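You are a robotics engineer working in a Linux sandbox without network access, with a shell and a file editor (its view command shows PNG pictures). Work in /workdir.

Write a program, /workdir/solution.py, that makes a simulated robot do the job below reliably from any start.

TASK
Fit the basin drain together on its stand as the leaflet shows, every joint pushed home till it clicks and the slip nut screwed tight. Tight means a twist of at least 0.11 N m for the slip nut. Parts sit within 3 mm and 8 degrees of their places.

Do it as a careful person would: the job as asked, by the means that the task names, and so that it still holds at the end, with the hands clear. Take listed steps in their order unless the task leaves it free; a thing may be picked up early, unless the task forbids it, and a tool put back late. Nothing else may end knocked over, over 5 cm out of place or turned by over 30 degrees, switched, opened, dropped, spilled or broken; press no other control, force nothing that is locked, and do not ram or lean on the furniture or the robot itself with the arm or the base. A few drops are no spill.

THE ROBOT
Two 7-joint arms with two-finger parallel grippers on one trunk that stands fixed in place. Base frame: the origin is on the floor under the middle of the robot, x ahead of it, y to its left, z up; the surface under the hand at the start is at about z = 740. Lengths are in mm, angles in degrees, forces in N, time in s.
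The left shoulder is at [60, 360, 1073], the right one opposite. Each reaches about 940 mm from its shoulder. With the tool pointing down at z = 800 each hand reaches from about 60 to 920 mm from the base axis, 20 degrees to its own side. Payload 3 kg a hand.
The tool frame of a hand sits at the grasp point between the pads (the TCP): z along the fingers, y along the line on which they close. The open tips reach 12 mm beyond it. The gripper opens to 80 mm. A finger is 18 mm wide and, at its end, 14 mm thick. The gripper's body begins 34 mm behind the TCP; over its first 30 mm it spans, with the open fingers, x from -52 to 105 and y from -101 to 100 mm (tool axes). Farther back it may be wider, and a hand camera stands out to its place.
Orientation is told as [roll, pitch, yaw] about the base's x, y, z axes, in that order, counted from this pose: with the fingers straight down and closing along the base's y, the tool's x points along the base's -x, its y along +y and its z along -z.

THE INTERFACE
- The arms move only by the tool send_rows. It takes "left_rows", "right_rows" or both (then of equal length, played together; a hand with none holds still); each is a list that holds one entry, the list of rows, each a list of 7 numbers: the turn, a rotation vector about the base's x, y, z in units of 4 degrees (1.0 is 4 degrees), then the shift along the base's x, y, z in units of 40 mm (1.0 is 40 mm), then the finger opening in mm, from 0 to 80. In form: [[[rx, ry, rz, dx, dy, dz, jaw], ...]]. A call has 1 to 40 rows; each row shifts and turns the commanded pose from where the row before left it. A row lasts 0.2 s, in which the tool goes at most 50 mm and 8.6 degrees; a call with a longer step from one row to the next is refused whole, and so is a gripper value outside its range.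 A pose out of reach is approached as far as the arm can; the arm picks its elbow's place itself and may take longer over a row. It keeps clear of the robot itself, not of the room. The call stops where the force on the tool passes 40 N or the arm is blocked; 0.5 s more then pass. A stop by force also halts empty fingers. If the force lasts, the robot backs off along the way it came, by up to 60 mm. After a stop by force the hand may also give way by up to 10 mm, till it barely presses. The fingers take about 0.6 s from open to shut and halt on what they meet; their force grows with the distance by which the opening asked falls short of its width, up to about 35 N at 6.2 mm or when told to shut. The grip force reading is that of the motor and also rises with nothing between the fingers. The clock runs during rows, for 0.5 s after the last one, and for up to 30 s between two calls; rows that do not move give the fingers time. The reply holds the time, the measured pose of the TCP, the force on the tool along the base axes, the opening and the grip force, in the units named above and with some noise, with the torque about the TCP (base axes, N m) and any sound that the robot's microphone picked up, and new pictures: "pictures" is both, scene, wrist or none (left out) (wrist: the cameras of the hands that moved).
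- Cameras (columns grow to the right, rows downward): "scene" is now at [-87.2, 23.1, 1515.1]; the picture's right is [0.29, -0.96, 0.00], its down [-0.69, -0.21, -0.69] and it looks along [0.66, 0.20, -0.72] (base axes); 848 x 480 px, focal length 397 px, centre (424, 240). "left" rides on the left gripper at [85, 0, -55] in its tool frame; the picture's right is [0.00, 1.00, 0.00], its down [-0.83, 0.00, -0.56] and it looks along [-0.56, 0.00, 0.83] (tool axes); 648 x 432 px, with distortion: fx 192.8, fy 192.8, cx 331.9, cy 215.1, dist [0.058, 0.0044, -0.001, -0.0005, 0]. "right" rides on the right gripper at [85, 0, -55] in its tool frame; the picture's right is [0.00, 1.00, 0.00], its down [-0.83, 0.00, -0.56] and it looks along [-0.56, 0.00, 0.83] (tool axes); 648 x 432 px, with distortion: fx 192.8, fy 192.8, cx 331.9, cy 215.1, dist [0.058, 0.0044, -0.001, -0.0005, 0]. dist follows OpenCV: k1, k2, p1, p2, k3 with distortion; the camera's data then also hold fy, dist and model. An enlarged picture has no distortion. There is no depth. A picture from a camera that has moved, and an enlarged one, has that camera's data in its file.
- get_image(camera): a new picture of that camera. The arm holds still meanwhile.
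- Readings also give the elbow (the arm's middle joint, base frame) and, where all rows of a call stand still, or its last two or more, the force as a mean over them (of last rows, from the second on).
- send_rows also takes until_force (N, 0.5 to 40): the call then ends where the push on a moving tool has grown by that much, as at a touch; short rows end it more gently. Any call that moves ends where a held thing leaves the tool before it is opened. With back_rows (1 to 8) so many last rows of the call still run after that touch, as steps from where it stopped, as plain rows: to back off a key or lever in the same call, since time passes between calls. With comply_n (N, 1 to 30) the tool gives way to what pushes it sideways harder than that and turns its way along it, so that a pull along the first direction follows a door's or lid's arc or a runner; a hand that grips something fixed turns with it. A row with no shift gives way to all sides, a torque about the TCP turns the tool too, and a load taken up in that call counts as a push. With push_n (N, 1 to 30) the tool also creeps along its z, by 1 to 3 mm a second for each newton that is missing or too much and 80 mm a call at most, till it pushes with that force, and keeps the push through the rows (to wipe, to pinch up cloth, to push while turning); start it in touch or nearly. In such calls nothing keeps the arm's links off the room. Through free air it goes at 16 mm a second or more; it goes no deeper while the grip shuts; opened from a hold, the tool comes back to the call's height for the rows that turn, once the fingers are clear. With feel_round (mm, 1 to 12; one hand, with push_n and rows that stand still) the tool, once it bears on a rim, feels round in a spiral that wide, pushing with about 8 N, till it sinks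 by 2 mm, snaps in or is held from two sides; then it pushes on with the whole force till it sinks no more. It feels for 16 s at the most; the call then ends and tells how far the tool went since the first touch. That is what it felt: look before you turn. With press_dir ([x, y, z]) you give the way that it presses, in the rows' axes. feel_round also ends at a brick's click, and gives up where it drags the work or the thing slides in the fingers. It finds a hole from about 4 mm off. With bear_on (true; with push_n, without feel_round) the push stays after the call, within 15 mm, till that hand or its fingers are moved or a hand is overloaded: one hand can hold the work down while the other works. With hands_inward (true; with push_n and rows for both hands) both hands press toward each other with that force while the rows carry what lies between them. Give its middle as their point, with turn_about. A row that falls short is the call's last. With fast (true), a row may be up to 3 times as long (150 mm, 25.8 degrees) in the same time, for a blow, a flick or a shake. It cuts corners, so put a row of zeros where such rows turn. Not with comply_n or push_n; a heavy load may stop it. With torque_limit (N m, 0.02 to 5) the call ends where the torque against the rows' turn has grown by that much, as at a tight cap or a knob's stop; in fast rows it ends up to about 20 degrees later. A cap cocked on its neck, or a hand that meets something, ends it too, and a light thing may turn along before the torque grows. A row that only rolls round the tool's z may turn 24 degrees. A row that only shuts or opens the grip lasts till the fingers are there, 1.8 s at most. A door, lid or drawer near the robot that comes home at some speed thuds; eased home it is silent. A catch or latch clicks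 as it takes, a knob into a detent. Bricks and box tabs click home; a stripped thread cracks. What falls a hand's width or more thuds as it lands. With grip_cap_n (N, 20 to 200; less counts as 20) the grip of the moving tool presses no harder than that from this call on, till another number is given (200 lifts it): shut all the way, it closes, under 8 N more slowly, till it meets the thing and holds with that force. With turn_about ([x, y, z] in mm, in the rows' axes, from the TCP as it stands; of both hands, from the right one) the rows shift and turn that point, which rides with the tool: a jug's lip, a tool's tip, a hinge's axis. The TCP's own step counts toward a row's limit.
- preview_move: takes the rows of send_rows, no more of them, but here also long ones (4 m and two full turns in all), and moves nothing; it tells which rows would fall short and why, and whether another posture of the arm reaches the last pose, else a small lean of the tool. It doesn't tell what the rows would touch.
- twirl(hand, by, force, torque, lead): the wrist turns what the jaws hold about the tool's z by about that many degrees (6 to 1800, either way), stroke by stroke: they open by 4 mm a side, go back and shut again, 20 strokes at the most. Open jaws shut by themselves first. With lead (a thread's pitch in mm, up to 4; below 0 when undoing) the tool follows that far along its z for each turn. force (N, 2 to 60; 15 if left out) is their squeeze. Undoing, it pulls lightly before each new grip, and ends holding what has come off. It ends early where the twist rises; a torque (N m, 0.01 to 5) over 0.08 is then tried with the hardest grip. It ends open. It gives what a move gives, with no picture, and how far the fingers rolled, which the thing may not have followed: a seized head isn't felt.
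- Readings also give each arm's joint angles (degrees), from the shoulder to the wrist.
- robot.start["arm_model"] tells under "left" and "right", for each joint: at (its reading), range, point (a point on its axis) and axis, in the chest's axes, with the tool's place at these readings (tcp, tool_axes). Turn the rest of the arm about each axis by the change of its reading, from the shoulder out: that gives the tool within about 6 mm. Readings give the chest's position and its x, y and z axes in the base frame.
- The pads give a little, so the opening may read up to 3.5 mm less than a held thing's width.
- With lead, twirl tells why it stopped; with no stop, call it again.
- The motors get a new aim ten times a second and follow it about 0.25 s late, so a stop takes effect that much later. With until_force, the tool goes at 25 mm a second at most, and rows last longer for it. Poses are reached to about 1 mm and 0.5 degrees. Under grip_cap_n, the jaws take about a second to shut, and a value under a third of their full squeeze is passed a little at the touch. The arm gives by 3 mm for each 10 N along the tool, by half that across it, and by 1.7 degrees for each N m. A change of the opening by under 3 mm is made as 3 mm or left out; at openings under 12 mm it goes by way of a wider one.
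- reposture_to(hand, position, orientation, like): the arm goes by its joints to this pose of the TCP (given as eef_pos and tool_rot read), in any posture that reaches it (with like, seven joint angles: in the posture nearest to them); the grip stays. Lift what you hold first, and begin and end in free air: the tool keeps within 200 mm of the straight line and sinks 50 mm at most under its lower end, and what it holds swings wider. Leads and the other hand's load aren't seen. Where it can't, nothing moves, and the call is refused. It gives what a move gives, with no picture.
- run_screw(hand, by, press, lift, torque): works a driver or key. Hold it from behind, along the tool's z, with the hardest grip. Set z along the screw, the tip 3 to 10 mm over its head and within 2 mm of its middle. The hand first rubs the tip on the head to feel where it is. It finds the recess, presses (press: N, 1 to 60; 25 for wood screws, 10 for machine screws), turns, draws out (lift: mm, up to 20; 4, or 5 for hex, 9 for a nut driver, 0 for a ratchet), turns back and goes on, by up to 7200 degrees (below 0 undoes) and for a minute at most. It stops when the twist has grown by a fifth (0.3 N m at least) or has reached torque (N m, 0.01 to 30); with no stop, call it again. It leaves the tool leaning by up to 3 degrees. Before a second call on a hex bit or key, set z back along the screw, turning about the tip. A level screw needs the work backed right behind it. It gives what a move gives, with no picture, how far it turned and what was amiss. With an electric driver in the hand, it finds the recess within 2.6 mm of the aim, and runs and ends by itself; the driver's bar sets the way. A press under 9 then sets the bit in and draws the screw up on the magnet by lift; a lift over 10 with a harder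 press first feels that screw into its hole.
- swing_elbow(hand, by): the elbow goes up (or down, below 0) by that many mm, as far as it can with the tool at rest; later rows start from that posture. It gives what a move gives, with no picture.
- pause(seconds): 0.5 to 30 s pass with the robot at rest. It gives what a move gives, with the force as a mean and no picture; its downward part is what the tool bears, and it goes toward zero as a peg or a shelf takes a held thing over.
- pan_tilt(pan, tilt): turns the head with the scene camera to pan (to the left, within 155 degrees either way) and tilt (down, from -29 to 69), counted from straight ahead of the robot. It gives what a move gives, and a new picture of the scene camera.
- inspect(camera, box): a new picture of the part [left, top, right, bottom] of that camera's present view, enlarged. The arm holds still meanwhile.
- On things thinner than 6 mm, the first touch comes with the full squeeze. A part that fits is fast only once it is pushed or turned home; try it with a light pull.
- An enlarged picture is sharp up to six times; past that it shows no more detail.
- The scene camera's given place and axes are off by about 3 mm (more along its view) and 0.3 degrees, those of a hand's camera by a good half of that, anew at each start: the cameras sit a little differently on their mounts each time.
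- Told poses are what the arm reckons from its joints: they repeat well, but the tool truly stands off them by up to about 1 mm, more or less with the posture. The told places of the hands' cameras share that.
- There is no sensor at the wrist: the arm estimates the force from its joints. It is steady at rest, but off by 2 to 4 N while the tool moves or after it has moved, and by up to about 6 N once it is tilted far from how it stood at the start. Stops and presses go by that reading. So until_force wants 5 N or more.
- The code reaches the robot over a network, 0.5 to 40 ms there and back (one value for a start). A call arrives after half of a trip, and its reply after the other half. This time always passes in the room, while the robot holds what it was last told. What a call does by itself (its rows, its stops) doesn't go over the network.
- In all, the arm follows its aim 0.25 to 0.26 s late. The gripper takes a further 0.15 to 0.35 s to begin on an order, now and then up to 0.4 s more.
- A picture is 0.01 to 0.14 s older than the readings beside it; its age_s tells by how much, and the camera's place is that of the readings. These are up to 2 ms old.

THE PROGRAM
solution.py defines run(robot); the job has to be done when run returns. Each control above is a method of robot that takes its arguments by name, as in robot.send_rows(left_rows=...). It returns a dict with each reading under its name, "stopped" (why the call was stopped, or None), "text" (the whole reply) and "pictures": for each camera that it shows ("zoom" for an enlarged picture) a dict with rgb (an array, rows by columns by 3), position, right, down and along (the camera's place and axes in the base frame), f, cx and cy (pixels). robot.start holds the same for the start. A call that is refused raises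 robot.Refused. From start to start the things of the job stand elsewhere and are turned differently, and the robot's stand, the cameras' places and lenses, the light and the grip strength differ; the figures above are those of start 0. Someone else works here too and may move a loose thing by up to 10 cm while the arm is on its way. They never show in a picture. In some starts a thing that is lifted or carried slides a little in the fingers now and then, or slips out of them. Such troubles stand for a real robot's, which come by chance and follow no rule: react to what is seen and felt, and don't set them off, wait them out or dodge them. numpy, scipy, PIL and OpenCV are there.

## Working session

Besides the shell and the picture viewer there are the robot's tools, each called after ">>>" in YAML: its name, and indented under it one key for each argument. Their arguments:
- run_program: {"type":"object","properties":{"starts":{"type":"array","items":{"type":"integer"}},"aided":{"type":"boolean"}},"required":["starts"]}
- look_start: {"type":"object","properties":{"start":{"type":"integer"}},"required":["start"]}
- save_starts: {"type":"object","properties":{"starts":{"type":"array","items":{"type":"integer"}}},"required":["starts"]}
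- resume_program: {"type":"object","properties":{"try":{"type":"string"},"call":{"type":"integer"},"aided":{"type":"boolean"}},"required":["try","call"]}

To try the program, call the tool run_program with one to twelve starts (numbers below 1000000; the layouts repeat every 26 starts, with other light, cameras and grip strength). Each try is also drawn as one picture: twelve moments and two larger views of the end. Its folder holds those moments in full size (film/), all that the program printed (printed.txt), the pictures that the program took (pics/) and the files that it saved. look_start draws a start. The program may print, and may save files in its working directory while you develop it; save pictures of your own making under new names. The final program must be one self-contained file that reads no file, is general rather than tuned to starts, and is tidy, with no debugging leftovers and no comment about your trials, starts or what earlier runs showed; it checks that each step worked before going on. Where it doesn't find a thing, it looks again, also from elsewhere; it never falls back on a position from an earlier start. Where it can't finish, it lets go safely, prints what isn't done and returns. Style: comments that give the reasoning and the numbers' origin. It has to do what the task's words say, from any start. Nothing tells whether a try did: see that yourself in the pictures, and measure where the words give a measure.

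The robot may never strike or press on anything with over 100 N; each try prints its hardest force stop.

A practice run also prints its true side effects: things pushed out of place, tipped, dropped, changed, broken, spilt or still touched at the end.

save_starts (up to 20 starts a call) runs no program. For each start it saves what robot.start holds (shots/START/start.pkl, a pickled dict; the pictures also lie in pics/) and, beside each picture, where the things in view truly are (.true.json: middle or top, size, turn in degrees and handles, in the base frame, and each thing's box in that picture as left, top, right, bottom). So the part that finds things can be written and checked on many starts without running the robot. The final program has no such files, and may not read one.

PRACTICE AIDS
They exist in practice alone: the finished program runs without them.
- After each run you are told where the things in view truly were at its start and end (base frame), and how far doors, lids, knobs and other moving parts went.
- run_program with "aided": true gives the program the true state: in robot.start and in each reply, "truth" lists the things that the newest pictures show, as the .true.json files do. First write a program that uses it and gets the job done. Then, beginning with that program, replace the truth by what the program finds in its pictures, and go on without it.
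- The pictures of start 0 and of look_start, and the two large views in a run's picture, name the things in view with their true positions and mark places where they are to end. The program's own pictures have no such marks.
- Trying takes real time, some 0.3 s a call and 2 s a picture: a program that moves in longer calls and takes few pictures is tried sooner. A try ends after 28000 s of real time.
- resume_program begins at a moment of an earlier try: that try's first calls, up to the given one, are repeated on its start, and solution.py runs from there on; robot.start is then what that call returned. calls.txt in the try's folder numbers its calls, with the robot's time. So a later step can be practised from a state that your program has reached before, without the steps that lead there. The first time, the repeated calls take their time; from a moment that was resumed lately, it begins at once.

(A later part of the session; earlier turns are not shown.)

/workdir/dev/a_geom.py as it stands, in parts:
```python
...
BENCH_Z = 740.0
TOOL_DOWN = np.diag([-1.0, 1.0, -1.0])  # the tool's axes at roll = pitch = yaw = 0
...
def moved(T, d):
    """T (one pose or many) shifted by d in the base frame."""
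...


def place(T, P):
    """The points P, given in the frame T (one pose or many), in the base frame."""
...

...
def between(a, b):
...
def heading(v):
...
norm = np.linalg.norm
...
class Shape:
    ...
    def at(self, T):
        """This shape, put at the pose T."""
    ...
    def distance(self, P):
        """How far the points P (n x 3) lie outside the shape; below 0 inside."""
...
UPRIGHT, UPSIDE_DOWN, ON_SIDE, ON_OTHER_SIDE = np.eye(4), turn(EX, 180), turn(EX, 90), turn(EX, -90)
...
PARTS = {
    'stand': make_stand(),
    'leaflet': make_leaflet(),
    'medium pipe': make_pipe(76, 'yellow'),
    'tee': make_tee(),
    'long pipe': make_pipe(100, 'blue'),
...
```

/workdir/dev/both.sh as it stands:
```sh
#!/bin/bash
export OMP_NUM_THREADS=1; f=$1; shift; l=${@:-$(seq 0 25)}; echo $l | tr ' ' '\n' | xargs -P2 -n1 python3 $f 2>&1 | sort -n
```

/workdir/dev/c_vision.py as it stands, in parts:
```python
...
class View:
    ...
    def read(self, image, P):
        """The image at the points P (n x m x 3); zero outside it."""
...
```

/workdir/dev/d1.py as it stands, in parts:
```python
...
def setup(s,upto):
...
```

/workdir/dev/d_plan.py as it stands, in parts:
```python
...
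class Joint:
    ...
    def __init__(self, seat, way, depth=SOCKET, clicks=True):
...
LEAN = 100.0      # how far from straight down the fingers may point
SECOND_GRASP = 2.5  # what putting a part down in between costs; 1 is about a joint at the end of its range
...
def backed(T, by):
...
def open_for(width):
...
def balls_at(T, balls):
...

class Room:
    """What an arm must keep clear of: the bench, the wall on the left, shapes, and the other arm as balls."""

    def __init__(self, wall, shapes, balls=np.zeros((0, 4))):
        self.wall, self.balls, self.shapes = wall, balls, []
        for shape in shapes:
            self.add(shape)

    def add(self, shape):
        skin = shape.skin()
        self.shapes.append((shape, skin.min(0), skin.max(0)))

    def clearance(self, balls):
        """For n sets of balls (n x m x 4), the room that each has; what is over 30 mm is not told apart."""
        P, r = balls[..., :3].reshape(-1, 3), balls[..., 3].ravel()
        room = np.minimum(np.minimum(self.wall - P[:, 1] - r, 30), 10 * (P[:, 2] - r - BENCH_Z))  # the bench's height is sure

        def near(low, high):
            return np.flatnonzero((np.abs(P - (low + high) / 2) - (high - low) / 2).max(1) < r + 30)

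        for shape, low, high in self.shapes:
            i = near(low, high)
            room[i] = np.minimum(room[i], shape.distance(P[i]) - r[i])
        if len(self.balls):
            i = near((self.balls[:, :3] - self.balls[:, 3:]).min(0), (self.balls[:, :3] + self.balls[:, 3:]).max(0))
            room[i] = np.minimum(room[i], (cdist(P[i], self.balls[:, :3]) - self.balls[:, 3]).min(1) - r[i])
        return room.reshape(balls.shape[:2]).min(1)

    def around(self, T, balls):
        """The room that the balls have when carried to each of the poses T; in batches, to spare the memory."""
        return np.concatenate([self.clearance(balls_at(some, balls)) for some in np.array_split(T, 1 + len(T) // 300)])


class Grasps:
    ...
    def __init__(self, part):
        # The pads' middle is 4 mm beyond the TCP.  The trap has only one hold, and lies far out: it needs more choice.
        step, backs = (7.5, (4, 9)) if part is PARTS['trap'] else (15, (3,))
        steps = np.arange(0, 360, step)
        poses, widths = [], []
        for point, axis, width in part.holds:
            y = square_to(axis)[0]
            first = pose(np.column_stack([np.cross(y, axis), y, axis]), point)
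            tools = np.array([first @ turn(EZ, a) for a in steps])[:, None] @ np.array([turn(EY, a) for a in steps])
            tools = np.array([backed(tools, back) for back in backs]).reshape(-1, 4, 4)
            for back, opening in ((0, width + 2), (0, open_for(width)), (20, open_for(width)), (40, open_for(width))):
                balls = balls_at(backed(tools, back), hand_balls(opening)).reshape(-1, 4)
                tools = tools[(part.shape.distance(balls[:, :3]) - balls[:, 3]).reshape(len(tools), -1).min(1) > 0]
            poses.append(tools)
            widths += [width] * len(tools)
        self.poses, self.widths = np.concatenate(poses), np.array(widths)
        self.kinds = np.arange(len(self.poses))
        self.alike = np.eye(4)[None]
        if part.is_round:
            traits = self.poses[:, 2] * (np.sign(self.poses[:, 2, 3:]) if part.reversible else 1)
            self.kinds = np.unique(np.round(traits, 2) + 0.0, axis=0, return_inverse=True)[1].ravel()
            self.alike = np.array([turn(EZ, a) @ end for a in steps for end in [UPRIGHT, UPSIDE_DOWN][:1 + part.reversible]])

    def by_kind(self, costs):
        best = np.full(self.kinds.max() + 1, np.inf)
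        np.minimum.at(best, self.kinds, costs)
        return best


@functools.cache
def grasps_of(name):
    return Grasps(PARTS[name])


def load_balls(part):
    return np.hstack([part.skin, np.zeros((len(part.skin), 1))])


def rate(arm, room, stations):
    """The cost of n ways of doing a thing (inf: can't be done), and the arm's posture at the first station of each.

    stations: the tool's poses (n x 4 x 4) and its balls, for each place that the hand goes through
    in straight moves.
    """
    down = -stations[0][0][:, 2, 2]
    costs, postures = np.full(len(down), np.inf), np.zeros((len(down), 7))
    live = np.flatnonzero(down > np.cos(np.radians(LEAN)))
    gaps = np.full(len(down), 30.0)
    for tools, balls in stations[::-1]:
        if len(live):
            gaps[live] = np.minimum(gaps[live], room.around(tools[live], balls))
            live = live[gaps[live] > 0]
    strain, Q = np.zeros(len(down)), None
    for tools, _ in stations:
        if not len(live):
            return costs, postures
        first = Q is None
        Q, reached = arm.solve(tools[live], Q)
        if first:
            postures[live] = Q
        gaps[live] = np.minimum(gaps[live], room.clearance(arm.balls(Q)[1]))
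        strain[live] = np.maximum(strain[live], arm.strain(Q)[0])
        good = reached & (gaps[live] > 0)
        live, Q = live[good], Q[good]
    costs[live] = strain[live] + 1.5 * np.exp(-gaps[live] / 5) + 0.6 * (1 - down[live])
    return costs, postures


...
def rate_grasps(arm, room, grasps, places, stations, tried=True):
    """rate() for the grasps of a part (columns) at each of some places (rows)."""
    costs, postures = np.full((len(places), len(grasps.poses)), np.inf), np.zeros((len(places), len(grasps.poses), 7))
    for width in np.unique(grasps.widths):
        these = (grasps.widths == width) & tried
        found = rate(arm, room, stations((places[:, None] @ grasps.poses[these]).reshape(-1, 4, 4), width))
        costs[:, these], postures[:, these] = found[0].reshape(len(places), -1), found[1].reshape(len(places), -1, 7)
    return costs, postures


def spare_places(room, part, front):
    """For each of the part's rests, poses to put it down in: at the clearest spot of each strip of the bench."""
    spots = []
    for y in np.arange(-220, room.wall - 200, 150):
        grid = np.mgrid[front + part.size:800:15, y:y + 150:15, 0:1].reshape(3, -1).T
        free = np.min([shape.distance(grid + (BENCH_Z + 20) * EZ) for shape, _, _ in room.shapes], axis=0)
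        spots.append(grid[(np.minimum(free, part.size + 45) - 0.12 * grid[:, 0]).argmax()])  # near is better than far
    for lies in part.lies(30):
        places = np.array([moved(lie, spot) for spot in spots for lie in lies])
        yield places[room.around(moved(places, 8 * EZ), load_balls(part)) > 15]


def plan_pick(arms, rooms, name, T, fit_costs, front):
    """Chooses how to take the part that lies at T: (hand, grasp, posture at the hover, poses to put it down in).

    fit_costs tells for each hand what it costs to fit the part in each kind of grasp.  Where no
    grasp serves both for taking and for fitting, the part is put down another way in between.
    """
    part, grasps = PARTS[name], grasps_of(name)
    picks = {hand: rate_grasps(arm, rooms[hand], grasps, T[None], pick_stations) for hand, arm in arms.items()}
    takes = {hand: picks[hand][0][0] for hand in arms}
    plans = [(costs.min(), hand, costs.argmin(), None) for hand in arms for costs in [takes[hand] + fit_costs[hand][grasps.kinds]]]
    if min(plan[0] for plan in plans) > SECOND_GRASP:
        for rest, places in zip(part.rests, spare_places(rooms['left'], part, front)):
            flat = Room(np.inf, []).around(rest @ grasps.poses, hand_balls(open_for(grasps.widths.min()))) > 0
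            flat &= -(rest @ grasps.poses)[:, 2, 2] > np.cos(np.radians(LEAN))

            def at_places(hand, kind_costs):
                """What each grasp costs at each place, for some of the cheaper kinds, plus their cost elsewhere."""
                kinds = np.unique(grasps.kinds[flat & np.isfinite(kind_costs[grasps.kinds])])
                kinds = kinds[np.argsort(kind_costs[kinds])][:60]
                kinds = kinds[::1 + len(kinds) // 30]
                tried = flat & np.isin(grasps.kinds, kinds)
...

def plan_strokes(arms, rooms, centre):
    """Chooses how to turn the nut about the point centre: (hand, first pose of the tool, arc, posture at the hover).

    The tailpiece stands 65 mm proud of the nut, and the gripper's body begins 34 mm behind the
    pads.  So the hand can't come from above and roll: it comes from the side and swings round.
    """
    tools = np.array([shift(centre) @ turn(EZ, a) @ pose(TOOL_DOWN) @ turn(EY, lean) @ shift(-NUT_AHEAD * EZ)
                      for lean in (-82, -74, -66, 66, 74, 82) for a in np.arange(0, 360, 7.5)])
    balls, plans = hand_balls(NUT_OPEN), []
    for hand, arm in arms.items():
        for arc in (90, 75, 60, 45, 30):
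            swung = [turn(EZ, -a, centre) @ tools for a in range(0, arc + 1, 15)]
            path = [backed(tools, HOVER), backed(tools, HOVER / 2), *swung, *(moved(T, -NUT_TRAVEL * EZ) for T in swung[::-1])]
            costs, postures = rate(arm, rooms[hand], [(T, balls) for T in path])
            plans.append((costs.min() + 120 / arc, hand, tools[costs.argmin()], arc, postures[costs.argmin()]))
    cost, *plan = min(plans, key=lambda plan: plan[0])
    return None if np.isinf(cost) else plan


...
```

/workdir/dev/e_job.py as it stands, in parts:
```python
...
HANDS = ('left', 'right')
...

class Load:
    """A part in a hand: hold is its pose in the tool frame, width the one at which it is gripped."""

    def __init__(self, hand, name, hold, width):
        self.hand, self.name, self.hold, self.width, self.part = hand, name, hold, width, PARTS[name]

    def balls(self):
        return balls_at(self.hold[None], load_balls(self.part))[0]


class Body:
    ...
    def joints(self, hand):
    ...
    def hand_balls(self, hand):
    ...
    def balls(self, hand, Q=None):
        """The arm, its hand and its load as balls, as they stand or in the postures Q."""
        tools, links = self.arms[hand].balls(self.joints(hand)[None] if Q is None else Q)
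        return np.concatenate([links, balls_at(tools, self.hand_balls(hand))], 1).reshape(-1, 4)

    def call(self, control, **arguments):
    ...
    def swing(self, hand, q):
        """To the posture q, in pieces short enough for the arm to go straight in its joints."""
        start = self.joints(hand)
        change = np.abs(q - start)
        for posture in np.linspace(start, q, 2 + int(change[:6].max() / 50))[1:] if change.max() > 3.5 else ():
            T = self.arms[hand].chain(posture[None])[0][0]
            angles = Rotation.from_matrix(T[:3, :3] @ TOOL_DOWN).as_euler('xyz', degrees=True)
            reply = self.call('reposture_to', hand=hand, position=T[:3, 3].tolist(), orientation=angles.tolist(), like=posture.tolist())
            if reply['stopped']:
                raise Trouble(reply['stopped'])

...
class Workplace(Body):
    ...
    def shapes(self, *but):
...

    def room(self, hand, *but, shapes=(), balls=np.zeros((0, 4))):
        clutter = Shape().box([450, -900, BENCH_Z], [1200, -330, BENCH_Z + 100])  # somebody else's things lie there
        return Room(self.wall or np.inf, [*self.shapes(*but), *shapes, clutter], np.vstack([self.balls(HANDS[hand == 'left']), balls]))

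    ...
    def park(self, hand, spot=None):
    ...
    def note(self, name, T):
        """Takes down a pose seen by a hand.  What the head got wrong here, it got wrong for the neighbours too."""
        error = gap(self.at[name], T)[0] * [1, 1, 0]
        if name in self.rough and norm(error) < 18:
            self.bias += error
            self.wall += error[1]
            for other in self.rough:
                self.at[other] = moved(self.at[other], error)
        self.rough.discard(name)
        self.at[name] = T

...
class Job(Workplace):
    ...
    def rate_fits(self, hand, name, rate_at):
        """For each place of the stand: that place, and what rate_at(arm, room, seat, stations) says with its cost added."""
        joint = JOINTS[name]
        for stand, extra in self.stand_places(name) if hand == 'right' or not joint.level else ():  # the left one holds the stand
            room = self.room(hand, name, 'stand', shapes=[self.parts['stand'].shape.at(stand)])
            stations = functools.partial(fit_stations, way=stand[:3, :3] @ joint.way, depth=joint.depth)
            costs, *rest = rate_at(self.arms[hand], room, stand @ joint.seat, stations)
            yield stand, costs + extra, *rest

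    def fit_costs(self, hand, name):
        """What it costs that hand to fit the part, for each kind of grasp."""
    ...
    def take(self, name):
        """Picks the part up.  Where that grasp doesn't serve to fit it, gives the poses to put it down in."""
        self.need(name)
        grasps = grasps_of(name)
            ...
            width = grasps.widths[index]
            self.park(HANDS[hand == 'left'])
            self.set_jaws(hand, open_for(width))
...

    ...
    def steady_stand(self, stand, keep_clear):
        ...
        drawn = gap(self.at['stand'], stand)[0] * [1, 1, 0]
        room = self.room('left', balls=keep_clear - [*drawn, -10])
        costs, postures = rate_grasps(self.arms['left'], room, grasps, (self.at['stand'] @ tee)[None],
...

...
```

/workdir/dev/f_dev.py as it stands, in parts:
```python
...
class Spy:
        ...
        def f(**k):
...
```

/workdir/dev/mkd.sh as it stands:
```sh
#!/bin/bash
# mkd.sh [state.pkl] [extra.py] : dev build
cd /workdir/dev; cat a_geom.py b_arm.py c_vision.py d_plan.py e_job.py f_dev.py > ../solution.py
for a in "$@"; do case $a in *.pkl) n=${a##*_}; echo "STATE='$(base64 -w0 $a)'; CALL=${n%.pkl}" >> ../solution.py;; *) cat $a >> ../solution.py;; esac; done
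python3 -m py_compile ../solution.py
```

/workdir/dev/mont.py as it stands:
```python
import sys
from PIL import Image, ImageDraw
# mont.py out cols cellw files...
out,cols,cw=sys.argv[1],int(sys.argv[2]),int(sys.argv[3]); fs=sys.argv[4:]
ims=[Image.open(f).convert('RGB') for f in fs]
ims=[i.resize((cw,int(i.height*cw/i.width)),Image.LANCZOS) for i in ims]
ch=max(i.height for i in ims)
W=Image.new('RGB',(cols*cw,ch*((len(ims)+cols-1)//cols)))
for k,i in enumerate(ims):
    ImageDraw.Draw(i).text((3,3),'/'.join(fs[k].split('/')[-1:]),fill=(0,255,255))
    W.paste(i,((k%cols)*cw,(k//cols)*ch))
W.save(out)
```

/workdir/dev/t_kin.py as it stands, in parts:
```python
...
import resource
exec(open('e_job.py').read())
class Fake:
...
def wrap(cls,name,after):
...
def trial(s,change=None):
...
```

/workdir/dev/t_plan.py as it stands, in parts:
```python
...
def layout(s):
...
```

```bash
cd /workdir/dev; python3 - <<'E'
import re
s=open('d_plan.py').read()
old="""                balls = balls_at(backed(tools, back), hand_balls(opening)).reshape(-1, 4)
                tools = tools[(part.shape.distance(balls[:, :3]) - balls[:, 3]).reshape(len(tools), -1).min(1) > 0]
"""
new="""                tools = tools[alone.around(backed(tools, back), hand_balls(opening)) > 0]
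"""
assert old in s
s=s.replace(old,new)
s=s.replace("""        poses, widths = [], []
        for point, axis, width in part.holds:""","""        poses, widths, alone = [], [], Room([part.shape], floor=-np.inf)
        for point, axis, width in part.holds:""")
s=s.replace("""    def __init__(self, wall, shapes, balls=np.zeros((0, 4))):
        self.wall, self.balls, self.shapes = wall, balls, []
        for shape in shapes:
            self.add(shape)

    def add(self, shape):
        skin = shape.skin()
        self.shapes.append((shape, skin.min(0), skin.max(0)))
""","""    def __init__(self, shapes, wall=np.inf, balls=np.zeros((0, 4)), floor=BENCH_Z):
        self.wall, self.balls, self.floor = wall, balls, floor
        self.shapes = [(shape, skin.min(0), skin.max(0)) for shape in shapes for skin in [shape.skin()]]
""")
s=s.replace("10 * (P[:, 2] - r - BENCH_Z))","10 * (P[:, 2] - r - self.floor))")
s=s.replace("Room(np.inf, []).around","Room([]).around")
s=s.replace("1 + len(T) // 300)","1 + len(T) // 150)")
open('d_plan.py','w').write(s)
s=open('e_job.py').read()
s=s.replace("return Room(self.wall or np.inf, [*self.shapes(*but), *shapes, clutter], np.vstack","return Room([*self.shapes(*but), *shapes, clutter], self.wall or np.inf, np.vstack")
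open('e_job.py','w').write(s)
E
time python3 t_kin.py 18; python3 d1.py tee 4 24
```

```text
18 med:l1.1 tee:l0.0 lon:r1.9 tra:r1.5 ada:l0.4 tai:l0.0 sli:l0.2 str:r60 sho:l0.6 cap:l0.7 slid0 214 calls 31s 934MB
-- 4 [877.71 459.41 768.3 ] x [-0.33  0.95  0.  ] z [0.95 0.33 0.  ] 1151 kinds 1151
left picks 9 fits 447
   0.3 [53.5   2.51  6.53] z [-0.5  -0.84  0.22] x [ 0.87 -0.48  0.13]
   0.3 [53.5   2.51  6.53] z [-0.5  -0.84  0.22] x [-0.87  0.48 -0.13]
   0.5 [ -0.75   2.8  -46.78] z [ 0.25 -0.93  0.26] x [ 0.07 -0.25 -0.97]
   0.7 [ -0.78   2.9  -46.  ] z [ 0.26 -0.97 -0.  ] x [ 0. -0.  1.]
   0.8 [ -0.78   2.9  -46.  ] z [ 0.26 -0.97  0.  ] x [ 0. -0. -1.]
   0.9 [ -0.75   2.8  -46.78] z [ 0.25 -0.93  0.26] x [-0.07  0.25  0.97]
   0.9 [52.78  2.8   6.45] z [-0.26 -0.93  0.25] x [ 0.97 -0.25  0.07]
   0.9 [52.78  2.8   6.45] z [-0.26 -0.93  0.25] x [-0.97  0.25 -0.07]
right picks 0 fits 73
[(48, [[595.0, -220.0], [595.0, 170.0], [625.0, 230.0], [655.0, 665.0], [685.0, 515.0]])]
-- 24 [846.7  438.12 768.3 ] x [0.53 0.85 0.  ] z [ 0.85 -0.53  0.  ] 1151 kinds 1151
left picks 20 fits 414
   0.0 [  0.   3. -46.] z [-0. -1.  0.] x [-0. -0. -1.]
   0.0 [  0.     2.9  -46.78] z [-0.   -0.97  0.26] x [-0.   -0.26 -0.97]
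   0.0 [ -0.75   2.8  -46.78] z [ 0.25 -0.93  0.26] x [ 0.07 -0.25 -0.97]
   0.1 [ -0.78   2.9  -46.  ] z [ 0.26 -0.97  0.  ] x [ 0. -0. -1.]
   0.1 [  0.75   2.8  -46.78] z [-0.25 -0.93  0.26] x [-0.07 -0.25 -0.97]
   0.1 [ -0.75   2.8  -45.22] z [ 0.25 -0.93 -0.26] x [-0.07  0.25 -0.97]
   0.2 [  0.67   2.51 -47.5 ] z [-0.22 -0.84  0.5 ] x [-0.13 -0.48 -0.87]
   0.3 [  0.    2.6 -47.5] z [-0.   -0.87  0.5 ] x [-0.   -0.5  -0.87]
right picks 0 fits 15
[(57, [[592.0, -220.0], [592.0, 200.0], [592.0, 350.0], [592.0, 665.0], [637.0, 50.0], [772.0, 470.0]])]
real	0m31.333s
user	0m38.896s
sys	0m1.369s
```

```bash
cd /workdir/dev; cat > d2.py <<'E'
from d1 import *
name=sys.argv[1]
for s in map(int,sys.argv[2:]):
    j=setup(s,name); g=grasps_of(name); T=j.at[name]; part=PARTS[name]
    rooms={h:j.room(h,name) for h in HANDS}; fc={h:j.fit_costs(h,name) for h in HANDS}
    takes={h:rate_grasps(j.arms[h],rooms[h],g,T[None],pick_stations)[0][0] for h in HANDS}
    for i in np.flatnonzero(np.isfinite(takes['left'])): print('   %.1f'%takes['left'][i],g.poses[i][:3,3],'z',g.poses[i][:3,2],'x',g.poses[i][:3,0],'fit',fc['left'][g.kinds[i]])
    for rest,places in zip(part.rests,spare_places(rooms['left'],part,j.front)):
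        flat=Room([]).around(rest@g.poses,hand_balls(open_for(g.widths.min())))>0
        flat&=-(rest@g.poses)[:,2,2]>np.cos(np.radians(LEAN))
        a=flat&np.isfinite(fc['left'][g.kinds]); b=flat&np.isfinite(takes['left'])
        ca=rate_grasps(j.arms['left'],rooms['left'],g,places,pick_stations,a)[0]+fc['left'][g.kinds]
        cb=rate_grasps(j.arms['left'],rooms['left'],g,places,pick_stations,b)[0]+takes['left']
        print(rest[2,:3],len(places),'flat',flat.sum(),'onward kinds',a.sum(),'places',np.isfinite(ca).any(1).sum(),'put kinds',b.sum(),'places',np.isfinite(cb).any(1).sum(),'best',(ca.min(1)+cb.min(1)).min())
E
python3 d2.py tee 24
```

```text
   1.3 [  0.75   2.8  -46.78] z [-0.25 -0.93  0.26] x [0.07 0.25 0.97] fit inf
   0.5 [  0.67   2.51 -47.5 ] z [-0.22 -0.84  0.5 ] x [0.13 0.48 0.87] fit inf
   0.7 [  0.55   2.05 -48.12] z [-0.18 -0.68  0.71] x [0.18 0.68 0.71] fit inf
   1.4 [  0.   3. -46.] z [-0. -1. -0.] x [-0. -0.  1.] fit inf
   1.2 [  0.     2.9  -46.78] z [-0.   -0.97  0.26] x [0.   0.26 0.97] fit inf
   0.4 [  0.    2.6 -47.5] z [-0.   -0.87  0.5 ] x [0.   0.5  0.87] fit inf
   0.6 [ -0.78   2.9  -46.  ] z [ 0.26 -0.97 -0.  ] x [ 0. -0.  1.] fit inf
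   0.6 [ -0.75   2.8  -46.78] z [ 0.25 -0.93  0.26] x [-0.07  0.25  0.97] fit inf
   0.2 [  0.67   2.51 -47.5 ] z [-0.22 -0.84  0.5 ] x [-0.13 -0.48 -0.87] fit inf
   0.1 [  0.75   2.8  -46.78] z [-0.25 -0.93  0.26] x [-0.07 -0.25 -0.97] fit inf
   0.3 [  0.    2.6 -47.5] z [-0.   -0.87  0.5 ] x [-0.   -0.5  -0.87] fit inf
   0.0 [  0.     2.9  -46.78] z [-0.   -0.97  0.26] x [-0.   -0.26 -0.97] fit inf
   0.0 [  0.   3. -46.] z [-0. -1.  0.] x [-0. -0. -1.] fit inf
   0.0 [ -0.75   2.8  -46.78] z [ 0.25 -0.93  0.26] x [ 0.07 -0.25 -0.97] fit inf
   0.1 [ -0.78   2.9  -46.  ] z [ 0.26 -0.97  0.  ] x [ 0. -0. -1.] fit inf
   0.1 [ -0.75   2.8  -45.22] z [ 0.25 -0.93 -0.26] x [-0.07  0.25 -0.97] fit inf
   1.9 [51.22  2.9   7.2 ] z [ 0.26 -0.97  0.  ] x [0.97 0.26 0.  ] fit inf
   0.6 [52.    2.9   6.42] z [ 0.   -0.97  0.26] x [-1. -0.  0.] fit inf
   1.9 [51.22  2.9   7.2 ] z [ 0.26 -0.97  0.  ] x [-0.97 -0.26  0.  ] fit inf
   0.6 [52.    2.9   6.42] z [-0.   -0.97  0.26] x [ 1. -0.  0.] fit inf
[0. 0. 1.] 57 flat 545 onward kinds 359 places 56 put kinds 0 places 0 best inf
[0. 1. 0.] 36 flat 88 onward kinds 0 places 0 put kinds 20 places 32 best inf
[ 0. -1.  0.] 36 flat 88 onward kinds 25 places 29 put kinds 0 places 0 best inf
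[ 0.  0. -1.] 54 flat 308 onward kinds 0 places 0 put kinds 13 places 33 best inf
[-1.  0.  0.] 46 flat 234 onward kinds 100 places 45 put kinds 0 places 0 best inf
```

```bash
cd /workdir/dev; cat > d3.py <<'E'
from d1 import *
import cProfile,pstats
name='tee'; s=24
j=setup(s,name); t=time.time(); g=grasps_of(name); print('grasps',time.time()-t); T=j.at[name]; part=PARTS[name]
rooms={h:j.room(h,name) for h in HANDS}
places=list(spare_places(rooms['left'],part,j.front))[0]
flat=Room([]).around(part.rests[0]@g.poses,hand_balls(76))>0
flat&=-(part.rests[0]@g.poses)[:,2,2]>np.cos(np.radians(LEAN))
pr=cProfile.Profile(); pr.enable()
t=time.time(); c=rate_grasps(j.arms['left'],rooms['left'],g,places[:20],pick_stations,flat)[0]; print(20*flat.sum(),time.time()-t,np.isfinite(c).sum())
pr.disable(); pstats.Stats(pr).sort_stats('cumtime').print_stats(14)
for n in PARTS:
    if PARTS[n].holds:
        t=time.time(); g=grasps_of(n); print(n,len(g.poses),g.kinds.max()+1,'%.1f'%(time.time()-t),resource.getrusage(0).ru_maxrss//1024)
E
OMP_NUM_THREADS=1 python3 d3.py | cut -c1-150 | grep -v '^$'
```

```text
grasps 0.2089855670928955
10900 6.343994379043579 4708
         182826 function calls in 6.343 seconds
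   Ordered by: cumulative time
   List reduced from 173 to 14 due to restriction <14>
   ncalls  tottime  percall  cumtime  percall filename:lineno(function)
        1    0.001    0.001    6.343    6.343 <string>:813(rate_grasps)
        2    0.005    0.003    6.339    3.170 <string>:769(rate)
        8    0.720    0.090    3.341    0.418 <string>:399(solve)
      266    0.051    0.000    2.848    0.011 <string>:705(clearance)
        8    0.007    0.001    2.711    0.339 <string>:721(around)
     2926    0.766    0.000    2.588    0.001 <string>:710(near)
    16610    2.025    0.000    2.025    0.000 {method 'reduce' of 'numpy.ufunc' objects}
     4678    0.003    0.000    1.832    0.000 {method 'max' of 'numpy.ndarray' objects}
      176    0.881    0.005    0.904    0.005 <string>:379(chain)
     2660    0.102    0.000    0.165    0.000 <string>:162(distance)
     6721    0.003    0.000    0.159    0.000 {method 'sum' of 'numpy.ndarray' objects}
medium pipe 1728 36 0.1 116
tee 1151 1151 0.0 116
long pipe 1728 36 0.1 116
trap 2554 2554 0.5 116
adapter 744 31 0.1 116
tailpiece 1392 29 0.1 116
slip nut 1152 48 0.0 116
short pipe 1440 30 0.1 116
cap 1152 48 0.0 116
```

```bash
cd /workdir/dev; cat > d4.py <<'E'
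from d1 import *
for s in range(26):
    st,at=layout(s); T=at['trap']; hub=place(T,np.array([[9,0,0.]]))[0]; mid=place(T,np.array([[83,0,-70.]]))[0]
    d=lambda p: min(norm(p[:2]-[60,360]),norm(p[:2]-[60,-360]))
    print(s,'stand',at['stand'][:2,3].round(),round(heading(at['stand'][:3,0])),'hub',hub[:2].round(),round(d(hub)),'valley',mid[:2].round(),round(d(mid)),'x',round(heading(T[:3,0])),'y',T[2,1].round())
E
python3 d4.py; python3 mont.py m.png 2 848 ../shots/10/pics/000_scene.png ../shots/1/pics/000_scene.png ../shots/14/pics/000_scene.png ../shots/24/pics/000_scene.png
```

```text
0 stand [720. 291.] -89 hub [770. -36.] 780 valley [ 699. -109.] 686 x -91 y -1.0
1 stand [743. 389.] -84 hub [818.  43.] 822 valley [755. -37.] 766 x -85 y -1.0
2 stand [746. 287.] -87 hub [794. -68.] 789 valley [ 726. -145.] 700 x -88 y -1.0
3 stand [725. 290.] -90 hub [745. -59.] 748 valley [ 654. -106.] 646 x -109 y -1.0
4 stand [740. 274.] -88 hub [777. -78.] 771 valley [ 713. -156.] 684 x -86 y -1.0
5 stand [724. 282.] -84 hub [778. -65.] 776 valley [ 710. -142.] 686 x -88 y -1.0
6 stand [750. 277.] -94 hub [805. -57.] 804 valley [ 724. -119.] 707 x -99 y -1.0
7 stand [725. 290.] -90 hub [764. -46.] 771 valley [ 714. -135.] 692 x -76 y -1.0
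8 stand [725. 290.] -90 hub [768. -52.] 772 valley [ 724. -144.] 699 x -72 y -1.0
9 stand [746. 285.] -93 hub [758. -81.] 752 valley [ 692. -158.] 664 x -87 y -1.0
10 stand [780. 335.] -97 hub [859. -39.] 861 valley [768. -84.] 760 x -110 y -1.0
11 stand [869. 277.] -112 hub [808. -59.] 806 valley [ 786. -159.] 754 x -59 y -1.0
12 stand [795. 284.] -92 hub [858. -41.] 860 valley [ 823. -136.] 795 x -67 y -1.0
13 stand [756. 308.] -91 hub [798. -17.] 814 valley [ 749. -107.] 734 x -75 y -1.0
14 stand [828. 319.] -103 hub [831. -42.] 834 valley [ 761. -116.] 742 x -90 y -1.0
15 stand [789. 300.] -97 hub [859. -95.] 842 valley [ 760. -117.] 741 x -124 y -1.0
16 stand [809. 288.] -82 hub [811. -79.] 802 valley [ 737. -149.] 709 x -93 y -1.0
17 stand [742. 281.] -72 hub [835. -70.] 827 valley [ 744. -117.] 726 x -109 y -1.0
18 stand [729. 282.] -90 hub [750. -73.] 748 valley [ 673. -139.] 651 x -96 y -1.0
19 stand [724. 328.] -80 hub [830. -57.] 827 valley [ 796. -153.] 764 x -66 y -1.0
20 stand [802. 300.] -107 hub [798. -56.] 799 valley [ 734. -134.] 710 x -86 y -1.0
21 stand [718. 351.] -78 hub [780. -39.] 788 valley [696. -97.] 688 x -102 y -1.0
22 stand [745. 284.] -86 hub [852. -90.] 837 valley [ 759. -130.] 736 x -113 y -1.0
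23 stand [754. 284.] -82 hub [807. -58.] 806 valley [ 732. -127.] 711 x -94 y -1.0
24 stand [772. 280.] -90 hub [804. -49.] 806 valley [ 721. -108.] 707 x -101 y -1.0
25 stand [775. 290.] -90 hub [785. -62.] 784 valley [ 698. -114.] 683 x -106 y -1.0
```

View /workdir/dev/m.png

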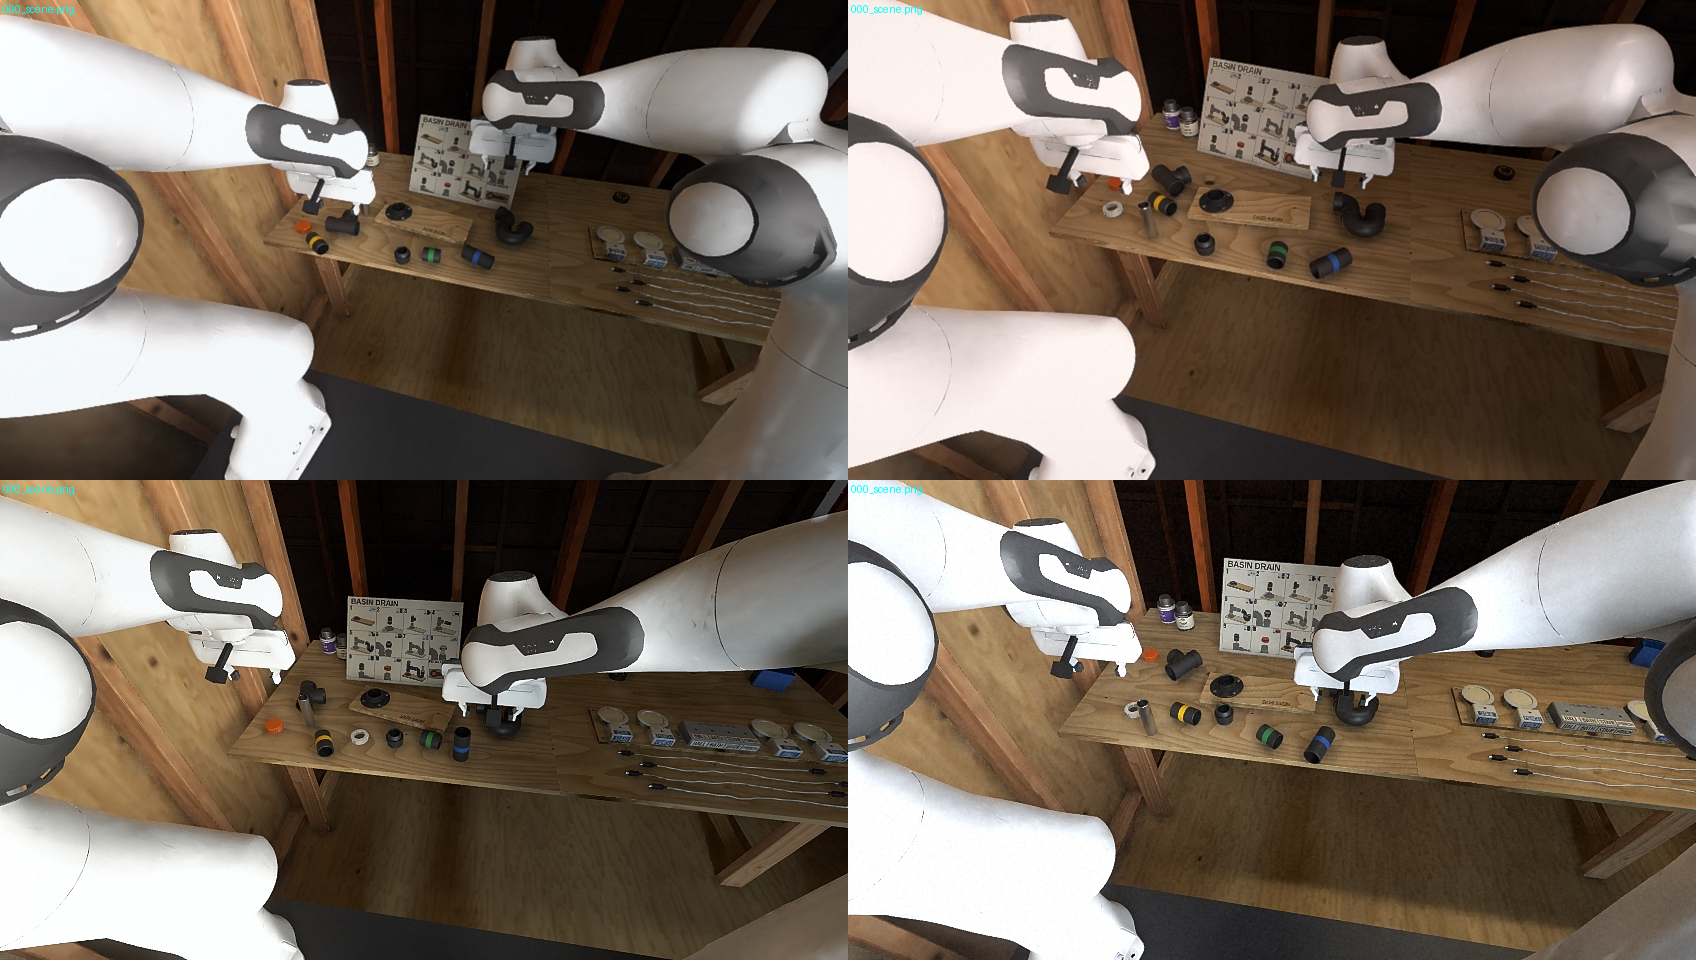

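```bash
cd /workdir/dev; python3 - <<'E'
s=open('d_plan.py').read()
a=s.index("def plan_pick("); b=s.index("def plan_strokes(")
new='''def via_bench(arms, rooms, name, front, before, after):
    """Ways to put the part down and take it anew: the places, and for each hand the cost by place and kind of grasp.

    before, after: for each hand and kind of grasp, the cost up to the put-down, and from the new pick on.
    """
    part, grasps = PARTS[name], grasps_of(name)

    def at_places(hand, places, flat, elsewhere):
        """For some 30 of the kinds, spread over the cheaper ones: what they cost at each place, and elsewhere."""
        kinds = np.unique(grasps.kinds[flat & np.isfinite(elsewhere[grasps.kinds])])
        kinds = kinds[np.argsort(elsewhere[kinds])][:90]
        tried = flat & np.isin(grasps.kinds, kinds[::1 + len(kinds) // 35])
        return grasps.by_kind(rate_grasps(arms[hand], rooms[hand], grasps, places, pick_stations, tried)[0]) + elsewhere

    found, costs = [], {hand: [] for hand in arms}
    for rest, places in zip(part.rests, spare_places(rooms['left'], part, front)):
        flat = grasps.over_bench(rest)
        if any(np.isfinite(before[hand][grasps.kinds[flat]]).any() for hand in arms):
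            onward = np.min([at_places(hand, places, flat, after[hand]).min(1) for hand in arms], axis=0)
            onward += SECOND_GRASP + (part.is_round and abs(rest[2, 2]) < 0.9)  # on its side it may roll
            found.append(places[np.isfinite(onward)])
            for hand in arms:
                costs[hand].append(at_places(hand, found[-1], flat, before[hand]) + onward[np.isfinite(onward), None])
    nowhere = np.full((1, grasps.kinds.max() + 1), np.inf)
    return np.concatenate(found + [UPRIGHT[None]]), {hand: np.vstack(costs[hand] + [nowhere]) for hand in arms}


def plan_pick(arms, rooms, name, T, fit_costs, front):
    """Chooses how to take the part that lies at T: (hand, grasp, posture at the hover, poses to put it down in).

    fit_costs tells for each hand what it costs to fit the part in each kind of grasp.  Where no
    grasp serves both for taking and for fitting, the part is put down another way in between.
    """
    grasps = grasps_of(name)
    picks = {hand: rate_grasps(arm, rooms[hand], grasps, T[None], pick_stations) for hand, arm in arms.items()}
    takes = {hand: grasps.by_kind(picks[hand][0][0]) for hand in arms}

    def by_way_of_bench(after):
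        places, costs = via_bench(arms, rooms, name, front, takes, after)
        return [(table.min(), hand, kind, places[np.argsort(table[:, kind])[:min(6, np.isfinite(table[:, kind]).sum())]])
                for hand, table in costs.items() for kind in [table.min(0).argmin()]]

    plans = [(costs.min(), hand, costs.argmin(), None) for hand in arms for costs in [takes[hand] + fit_costs[hand]]]
    if min(plan[0] for plan in plans) > SECOND_GRASP:
        plans += by_way_of_bench(fit_costs)
    if min(plan[0] for plan in plans) == np.inf:  # twice, then: the first time just to bring other grasps within reach
        anyhow = grasps.by_kind(np.where(grasps.over_bench(T), 0, np.inf))
        later = via_bench(arms, rooms, name, front, dict.fromkeys(arms, anyhow), fit_costs)[1]
        plans += by_way_of_bench({hand: later[hand].min(0) for hand in arms})
    cost, hand, kind, places = min(plans, key=lambda plan: plan[0])
    index = np.where(grasps.kinds == kind, picks[hand][0][0], np.inf).argmin()
    return None if np.isinf(cost) else (hand, index, picks[hand][1][0, index], places, cost)


'''
s=s[:a]+new+s[b:]
old=s[s.index("    def by_kind(self, costs):"):s.index("@functools.cache")]
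s=s.replace(old,'''    def by_kind(self, costs):
        """The least cost of each kind, along the last axis."""
        best = np.full((self.kinds.max() + 1, *costs.shape[:-1]), np.inf)
        np.minimum.at(best, self.kinds, costs.T)
        return best.T

    def over_bench(self, T):
        """Which grasps the bench itself allows on the part at T."""
        tools = T @ self.poses
        return (Room([]).around(tools, hand_balls(open_for(self.widths.min()))) > 0) & (-tools[:, 2, 2] > np.cos(np.radians(LEAN)))


''')
s=s.replace("""    return costs, postures


def spare_places""","""    return costs, postures


def spare_places""")
s=s.replace("""    for width in np.unique(grasps.widths):
        these = (grasps.widths == width) & tried
        found = rate(arm, room, stations((places[:, None] @ grasps.poses[these]).reshape(-1, 4, 4), width))
        costs[:, these], postures[:, these] = found[0].reshape(len(places), -1), found[1].reshape(len(places), -1, 7)
""","""    for width in np.unique(grasps.widths):
        these = (grasps.widths == width) & tried
        tools = places[:, None] @ grasps.poses[these]
        found = rate(arm, room, stations(tools.reshape(-1, 4, 4), width))
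        costs[:, these], postures[:, these] = found[0].reshape(tools.shape[:2]), found[1].reshape(*tools.shape[:2], 7)
""")
s=s.replace("""        def near(low, high):
            return np.flatnonzero((np.abs(P - (low + high) / 2) - (high - low) / 2).max(1) < r + 30)
""","""        lowest, highest = P.T - r - 30, P.T + r + 30

        def near(low, high):
            return np.flatnonzero(functools.reduce(np.logical_and, [*(lowest < high[:, None]), *(highest > low[:, None])]))
""").replace("""the bench's height is sure

        lowest""","""the bench's height is sure
        lowest""").replace("lowest, highest = P.T - r - 30, P.T + r + 30","lowest, highest = np.ascontiguousarray(P.T - r - 30), np.ascontiguousarray(P.T + r + 30)")
open('d_plan.py','w').write(s)
s=open('e_job.py').read()
s=s.replace("""            angles = Rotation.from_matrix(T[:3, :3] @ TOOL_DOWN).as_euler('xyz', degrees=True)
            reply = self.call('reposture_to', hand=hand, position=T[:3, 3].tolist(), orientation=angles.tolist(), like=posture.tolist())
""","""            R = T[:3, :3] @ TOOL_DOWN
            angles = [heading(R[2, :0:-1]), -float(np.degrees(np.arcsin(np.clip(R[2, 0], -1, 1)))), heading(R[:, 0])]
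            reply = self.call('reposture_to', hand=hand, position=T[:3, 3].tolist(), orientation=angles, like=posture.tolist())
""")
open('e_job.py','w').write(s)
E
cat > /tmp/t.py <<'E'
import numpy as np
from scipy.spatial.transform import Rotation
R=Rotation.from_euler('xyz',[130,-40,-100],degrees=True).as_matrix()
h=lambda v: np.degrees(np.arctan2(v[1],v[0]))
print(h(R[2,:0:-1]),-np.degrees(np.arcsin(R[2,0])),h(R[:,0]))
E
python3 /tmp/t.py; time ./both.sh t_kin.py 4 24 5 6 9 12
```

```text
130.0 -39.999999999999986 -100.0
4 med:l0.8 tee:l6.2> tee:r3.1> tee:l0.4 lon:r0.1 tra:r1.6 ada:l0.4 tai:l0.0 sli:l0.2 str:r60 sho:l0.7 cap:l0.6 slid0 246 calls 29s 917MB
5 med:l0.8 tee:l5.5> tee:l3.0> tee:l0.0 lon:r0.1 tra:r1.7 ada:l0.4 tai:l0.0 sli:l0.2 str:r60 sho:l0.7 cap:l0.7 slid0 239 calls 29s 914MB
6 med:l0.6 tee:l5.6> tee:l3.0> tee:l0.0 lon:r0.2 tra:r2.3 ada:l0.4 tai:l0.0 sli:l0.2 str:r60 sho:l0.7 cap:l0.6 slid0 244 calls 29s 914MB
9 med:l0.1 tee:l5.9> tee:l3.2> tee:l0.0 lon:r0.1 tra:r1.6 ada:l0.4 tai:l0.0 sli:l0.2 str:r60 sho:l0.7 cap:l0.6 slid0 238 calls 26s 913MB
12 med:l0.6 tee:l5.9> tee:l3.2> tee:l0.0 lon:r0.3 tra:r4.5> tra:r1.4 ada:l0.5 tai:l0.0 sli:l0.3 str:r45 sho:l0.7 cap:l0.6 slid0 255 calls 32s 918MB
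24 med:l0.8 tee:l5.5> tee:l3.0> tee:l0.0 lon:r0.3 tra:r3.8> tra:r1.3 ada:l0.5 tai:l0.0 sli:l0.3 str:r60 sho:l0.6 cap:l1.7 slid0 252 calls 31s 898MB
real	1m32.861s
user	2m48.456s
sys	0m6.441s
```

```bash
cd /workdir/dev; cat > d5.py <<'E'
from t_kin import *
import traceback
last=[0]
def chk(r,*a,**k):
    m=resource.getrusage(0).ru_maxrss//1024
    if m>last[0]+40: last[0]=m; print(m,[f.name for f in traceback.extract_stack()][-14:-1],[getattr(x,'shape',None) for x in a])
for c,n in ((Shape,'distance'),(Shape,'hides'),(Room,'clearance'),(Arm,'solve'),(Arm,'balls'),(Arm,'chain')): wrap(c,n,chk)
wrap(globals(),'cdist',chk)
trial(18)
E
OMP_NUM_THREADS=1 python3 d5.py | sed "s/'new', //g" | cut -c1-250
```

```text
84 ['<module>', 'trial', 'park', 'solve', 'new'] [None, (1, 7)]
295 ['<module>', 'trial', 'persist', 'fit', 'bring', 'steady_stand', 'rate_grasps', 'rate', 'around', 'new'] [None, (126, 103, 4)]
460 ['<module>', 'trial', 'persist', 'fit', 'bring', 'steady_stand', 'rate_grasps', 'rate', 'around', 'new'] [None, (126, 103, 4)]
670 ['<module>', 'trial', 'persist', 'fit', 'bring', 'steady_stand', 'rate_grasps', 'rate', 'around', 'new'] [None, (125, 103, 4)]
928 ['<module>', 'trial', 'persist', 'fit', 'bring', 'steady_stand', 'rate_grasps', 'rate', 'around', 'new'] [None, (125, 103, 4)]
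18 med:l1.1 tee:l0.0 lon:r1.9 tra:r1.5 ada:l0.4 tai:l0.0 sli:l0.2 str:r60 sho:l0.6 cap:l0.7 slid0 214 calls 24s 928MB
```

```bash
cd /workdir/dev; python3 - <<'E'
s=open('d_plan.py').read()
a=s.index("class Room:"); b=s.index("    def around(self")
new='''class Balls:
    """An arm in one posture, as a thing in the other's way."""

    def __init__(self, balls):
        self.middles, self.radii = balls[:, :3], balls[:, 3]

    def skin(self):
        return np.vstack([self.middles - self.radii[:, None], self.middles + self.radii[:, None]])

    def distance(self, P):
        return (cdist(P, self.middles) - self.radii).min(1)


class Room:
    """What an arm must keep clear of: things (Shape or Balls), the wall on the left, and the bench."""

    def __init__(self, things, wall=np.inf, floor=BENCH_Z):
        self.wall, self.floor = wall, floor
        self.things = [(thing, skin.min(0), skin.max(0)) for thing in things for skin in [thing.skin()]]

    def clearance(self, balls):
        """For n sets of balls (n x m x 4), the room that each has; what is over 30 mm is not told apart."""
        P, r = balls[..., :3].reshape(-1, 3), balls[..., 3].ravel()
        room = np.minimum(np.minimum(self.wall - P[:, 1] - r, 30), 10 * (P[:, 2] - r - self.floor))  # the bench's height is sure
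        lowest, highest = np.ascontiguousarray(P.T - r - 30), np.ascontiguousarray(P.T + r + 30)
        for thing, low, high in self.things:
            near = np.flatnonzero((lowest < high[:, None]).all(0) & (highest > low[:, None]).all(0))
            room[near] = np.minimum(room[near], thing.distance(P[near]) - r[near])
        return room.reshape(balls.shape[:2]).min(1)

'''
s=s[:a]+new+s[b:]
s=s.replace("for shape, _, _ in room.shapes]","for shape, _, _ in room.things]")
s=s.replace('''def load_balls(part):
    return np.hstack([part.skin, np.zeros((len(part.skin), 1))])
''','''@functools.cache
def load_balls(part):
    """Points on the part, some 10 mm apart at the least."""
    skin = part.skin[np.unique(np.round(part.skin / 14), axis=0, return_index=True)[1]]
    return np.hstack([skin, np.zeros((len(skin), 1))])
''')
s=s.replace("1 + len(T) // 150)","1 + len(T) // 100)")
open('d_plan.py','w').write(s)
s=open('e_job.py').read()
s=s.replace('''        """The arm, its hand and its load as balls, as they stand or in the postures Q."""
        tools, links = self.arms[hand].balls(self.joints(hand)[None] if Q is None else Q)
        return np.concatenate([links, balls_at(tools, self.hand_balls(hand))], 1).reshape(-1, 4)
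''','''        """The arm, its hand and its load as balls, as they stand or in each of the postures Q."""
        tools, links = self.arms[hand].balls(self.joints(hand)[None] if Q is None else Q)
        return np.concatenate([links, balls_at(tools, self.hand_balls(hand))], 1)
''')
s=s.replace("def room(self, hand, *but, shapes=(), balls=np.zeros((0, 4))):","def room(self, hand, *but, also=()):")
s=s.replace("return Room([*self.shapes(*but), *shapes, clutter], self.wall or np.inf, np.vstack([self.balls(HANDS[hand == 'left']), balls]))","return Room([*self.shapes(*but), *also, clutter, Balls(self.balls(other(hand))[0])], self.wall or np.inf)")
s=s.replace("shapes=[","also=[")
s=s.replace("room = self.room('left', balls=keep_clear - [*drawn, -10])","room = self.room('left', also=[Balls(balls - [*drawn, -10]) for balls in keep_clear])")
s=s.replace("self.park(HANDS[hand == 'left'])","self.park(other(hand))")
s=s.replace('''

class Load:''','''

def other(hand):
    return HANDS[hand == 'left']


class Load:''')
s=s.replace("""            for other in self.rough:
                self.at[other] = moved(self.at[other], error)""","""            for neighbour in self.rough:
                self.at[neighbour] = moved(self.at[neighbour], error)""")
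open('e_job.py','w').write(s)
E
time ./both.sh t_kin.py 18 1; ./mkd.sh
```

```text
1 med:l2.0 tee:l3.1> tee:l0.0 lon:r1.2 tra:l3.9> tra:NONE <<no way to take the trap>> ada:l0.4 tai:l0.0 sli:l0.2 str:l60 sho:l0.6 cap:l0.7 slid40 213 calls 28s 112MB
18 med:l1.1 tee:l0.0 lon:r1.9 tra:r1.5 ada:l0.4 tai:l0.0 sli:l0.2 str:r60 sho:l0.6 cap:l0.7 slid0 214 calls 21s 146MB
real	0m28.289s
user	0m49.156s
sys	0m0.492s
```

>>> run_program:
  starts: [18,4]
  aided: true

```text
start 18: the program ran to its end; ended at 666 s after 397 calls; force stops 0; side effects: none; picture: runs/022_start18/film.png
truly, at the start (base frame, mm): drain stand middle [729.0, 179.0, 763.0], turned -90.0 degrees; chrome tailpiece middle [814.0, 537.0, 795.0], turned -96.0 degrees; medium drain pipe middle [698.0, 525.0, 764.0], turned -33.0 degrees; sanitary tee middle [746.0, 418.0, 795.0], turned 18.0 degrees; long drain pipe middle [614.0, 259.0, 764.0], turned -156.0 degrees; drain trap middle [694.0, -130.0, 769.0], turned 174.0 degrees; trap adapter middle [568.0, 481.0, 763.0], turned 135.0 degrees; slip nut middle [596.0, 364.0, 748.0], turned -86.0 degrees; short drain pipe middle [605.0, 75.0, 764.0], turned 157.0 degrees; test cap middle [596.0, 626.0, 750.0], turned -115.0 degrees; leaflet middle [966.0, 198.0, 873.0], turned -73.0 degrees
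truly, at the end (base frame, mm): drain stand middle [741.0, 182.0, 763.0], turned -89.0 degrees; chrome tailpiece middle [739.0, 41.0, 910.0], turned -124.0 degrees; medium drain pipe middle [740.0, 285.0, 807.0], turned 158.0 degrees; sanitary tee middle [740.0, 268.0, 882.0], turned -90.0 degrees; long drain pipe middle [740.0, 190.0, 889.0], turned -180.0 degrees; drain trap middle [740.0, 85.0, 839.0], turned 17.0 degrees; trap adapter middle [740.0, 40.0, 872.0], turned 120.0 degrees; slip nut middle [739.0, 40.0, 891.0], turned 67.0 degrees; short drain pipe middle [740.0, 285.0, 948.0], turned 77.0 degrees; test cap middle [740.0, 285.0, 971.0], turned 79.0 degrees
10 the medium pipe is not where it was; 90 no free way for the arm

start 4: the program ran to its end; ended at 93 s after 69 calls; force stops 0; side effects: drain tee is still touched; picture: runs/022_start4/film.png
truly, at the start (base frame, mm): drain stand middle [744.0, 172.0, 763.0], turned -88.0 degrees; chrome tailpiece middle [765.0, 448.0, 795.0], turned -174.0 degrees; medium drain pipe middle [663.0, 557.0, 764.0], turned 147.0 degrees; sanitary tee middle [872.0, 476.0, 768.0], turned 109.0 degrees; long drain pipe middle [577.0, -93.0, 764.0], turned 128.0 degrees; drain trap middle [732.0, -144.0, 769.0], turned -176.0 degrees; trap adapter middle [596.0, 291.0, 763.0], turned 117.0 degrees; slip nut middle [626.0, 399.0, 748.0], turned 145.0 degrees; short drain pipe middle [594.0, 47.0, 764.0], turned 102.0 degrees; test cap middle [575.0, 543.0, 750.0], turned -84.0 degrees
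truly, at the end (base frame, mm): drain stand middle [744.0, 172.0, 763.0], turned -88.0 degrees; chrome tailpiece middle [765.0, 448.0, 795.0], turned -174.0 degrees; medium drain pipe middle [740.0, 274.0, 807.0], turned -102.0 degrees; sanitary tee middle [419.0, 486.0, 1150.0], turned 1.0 degrees; long drain pipe middle [577.0, -93.0, 764.0], turned 128.0 degrees; drain trap middle [732.0, -144.0, 769.0], turned -176.0 degrees; trap adapter middle [596.0, 291.0, 763.0], turned 117.0 degrees; slip nut middle [626.0, 399.0, 748.0], turned 145.0 degrees; short drain pipe middle [594.0, 47.0, 764.0], turned 102.0 degrees; test cap middle [575.0, 543.0, 750.0], turned -84.0 degrees
Stopped, as no place to put the tee down.  Not done: fit the tee; fit the long pipe; fit the trap; fit the adapter; fit the tailpiece; fit the slip nut; tighten the slip nut; fit the short pipe; fit the cap
48 no place to put the tee down; 53 no place to put the tee down; 55 no place to put the tee down; 57 no place to put the tee down; 59 no place to put the tee down; 61 no place to put the tee down; 63 no place to put the tee down; 65 no place to put the tee down; 67 no place to put the tee down; 69
```

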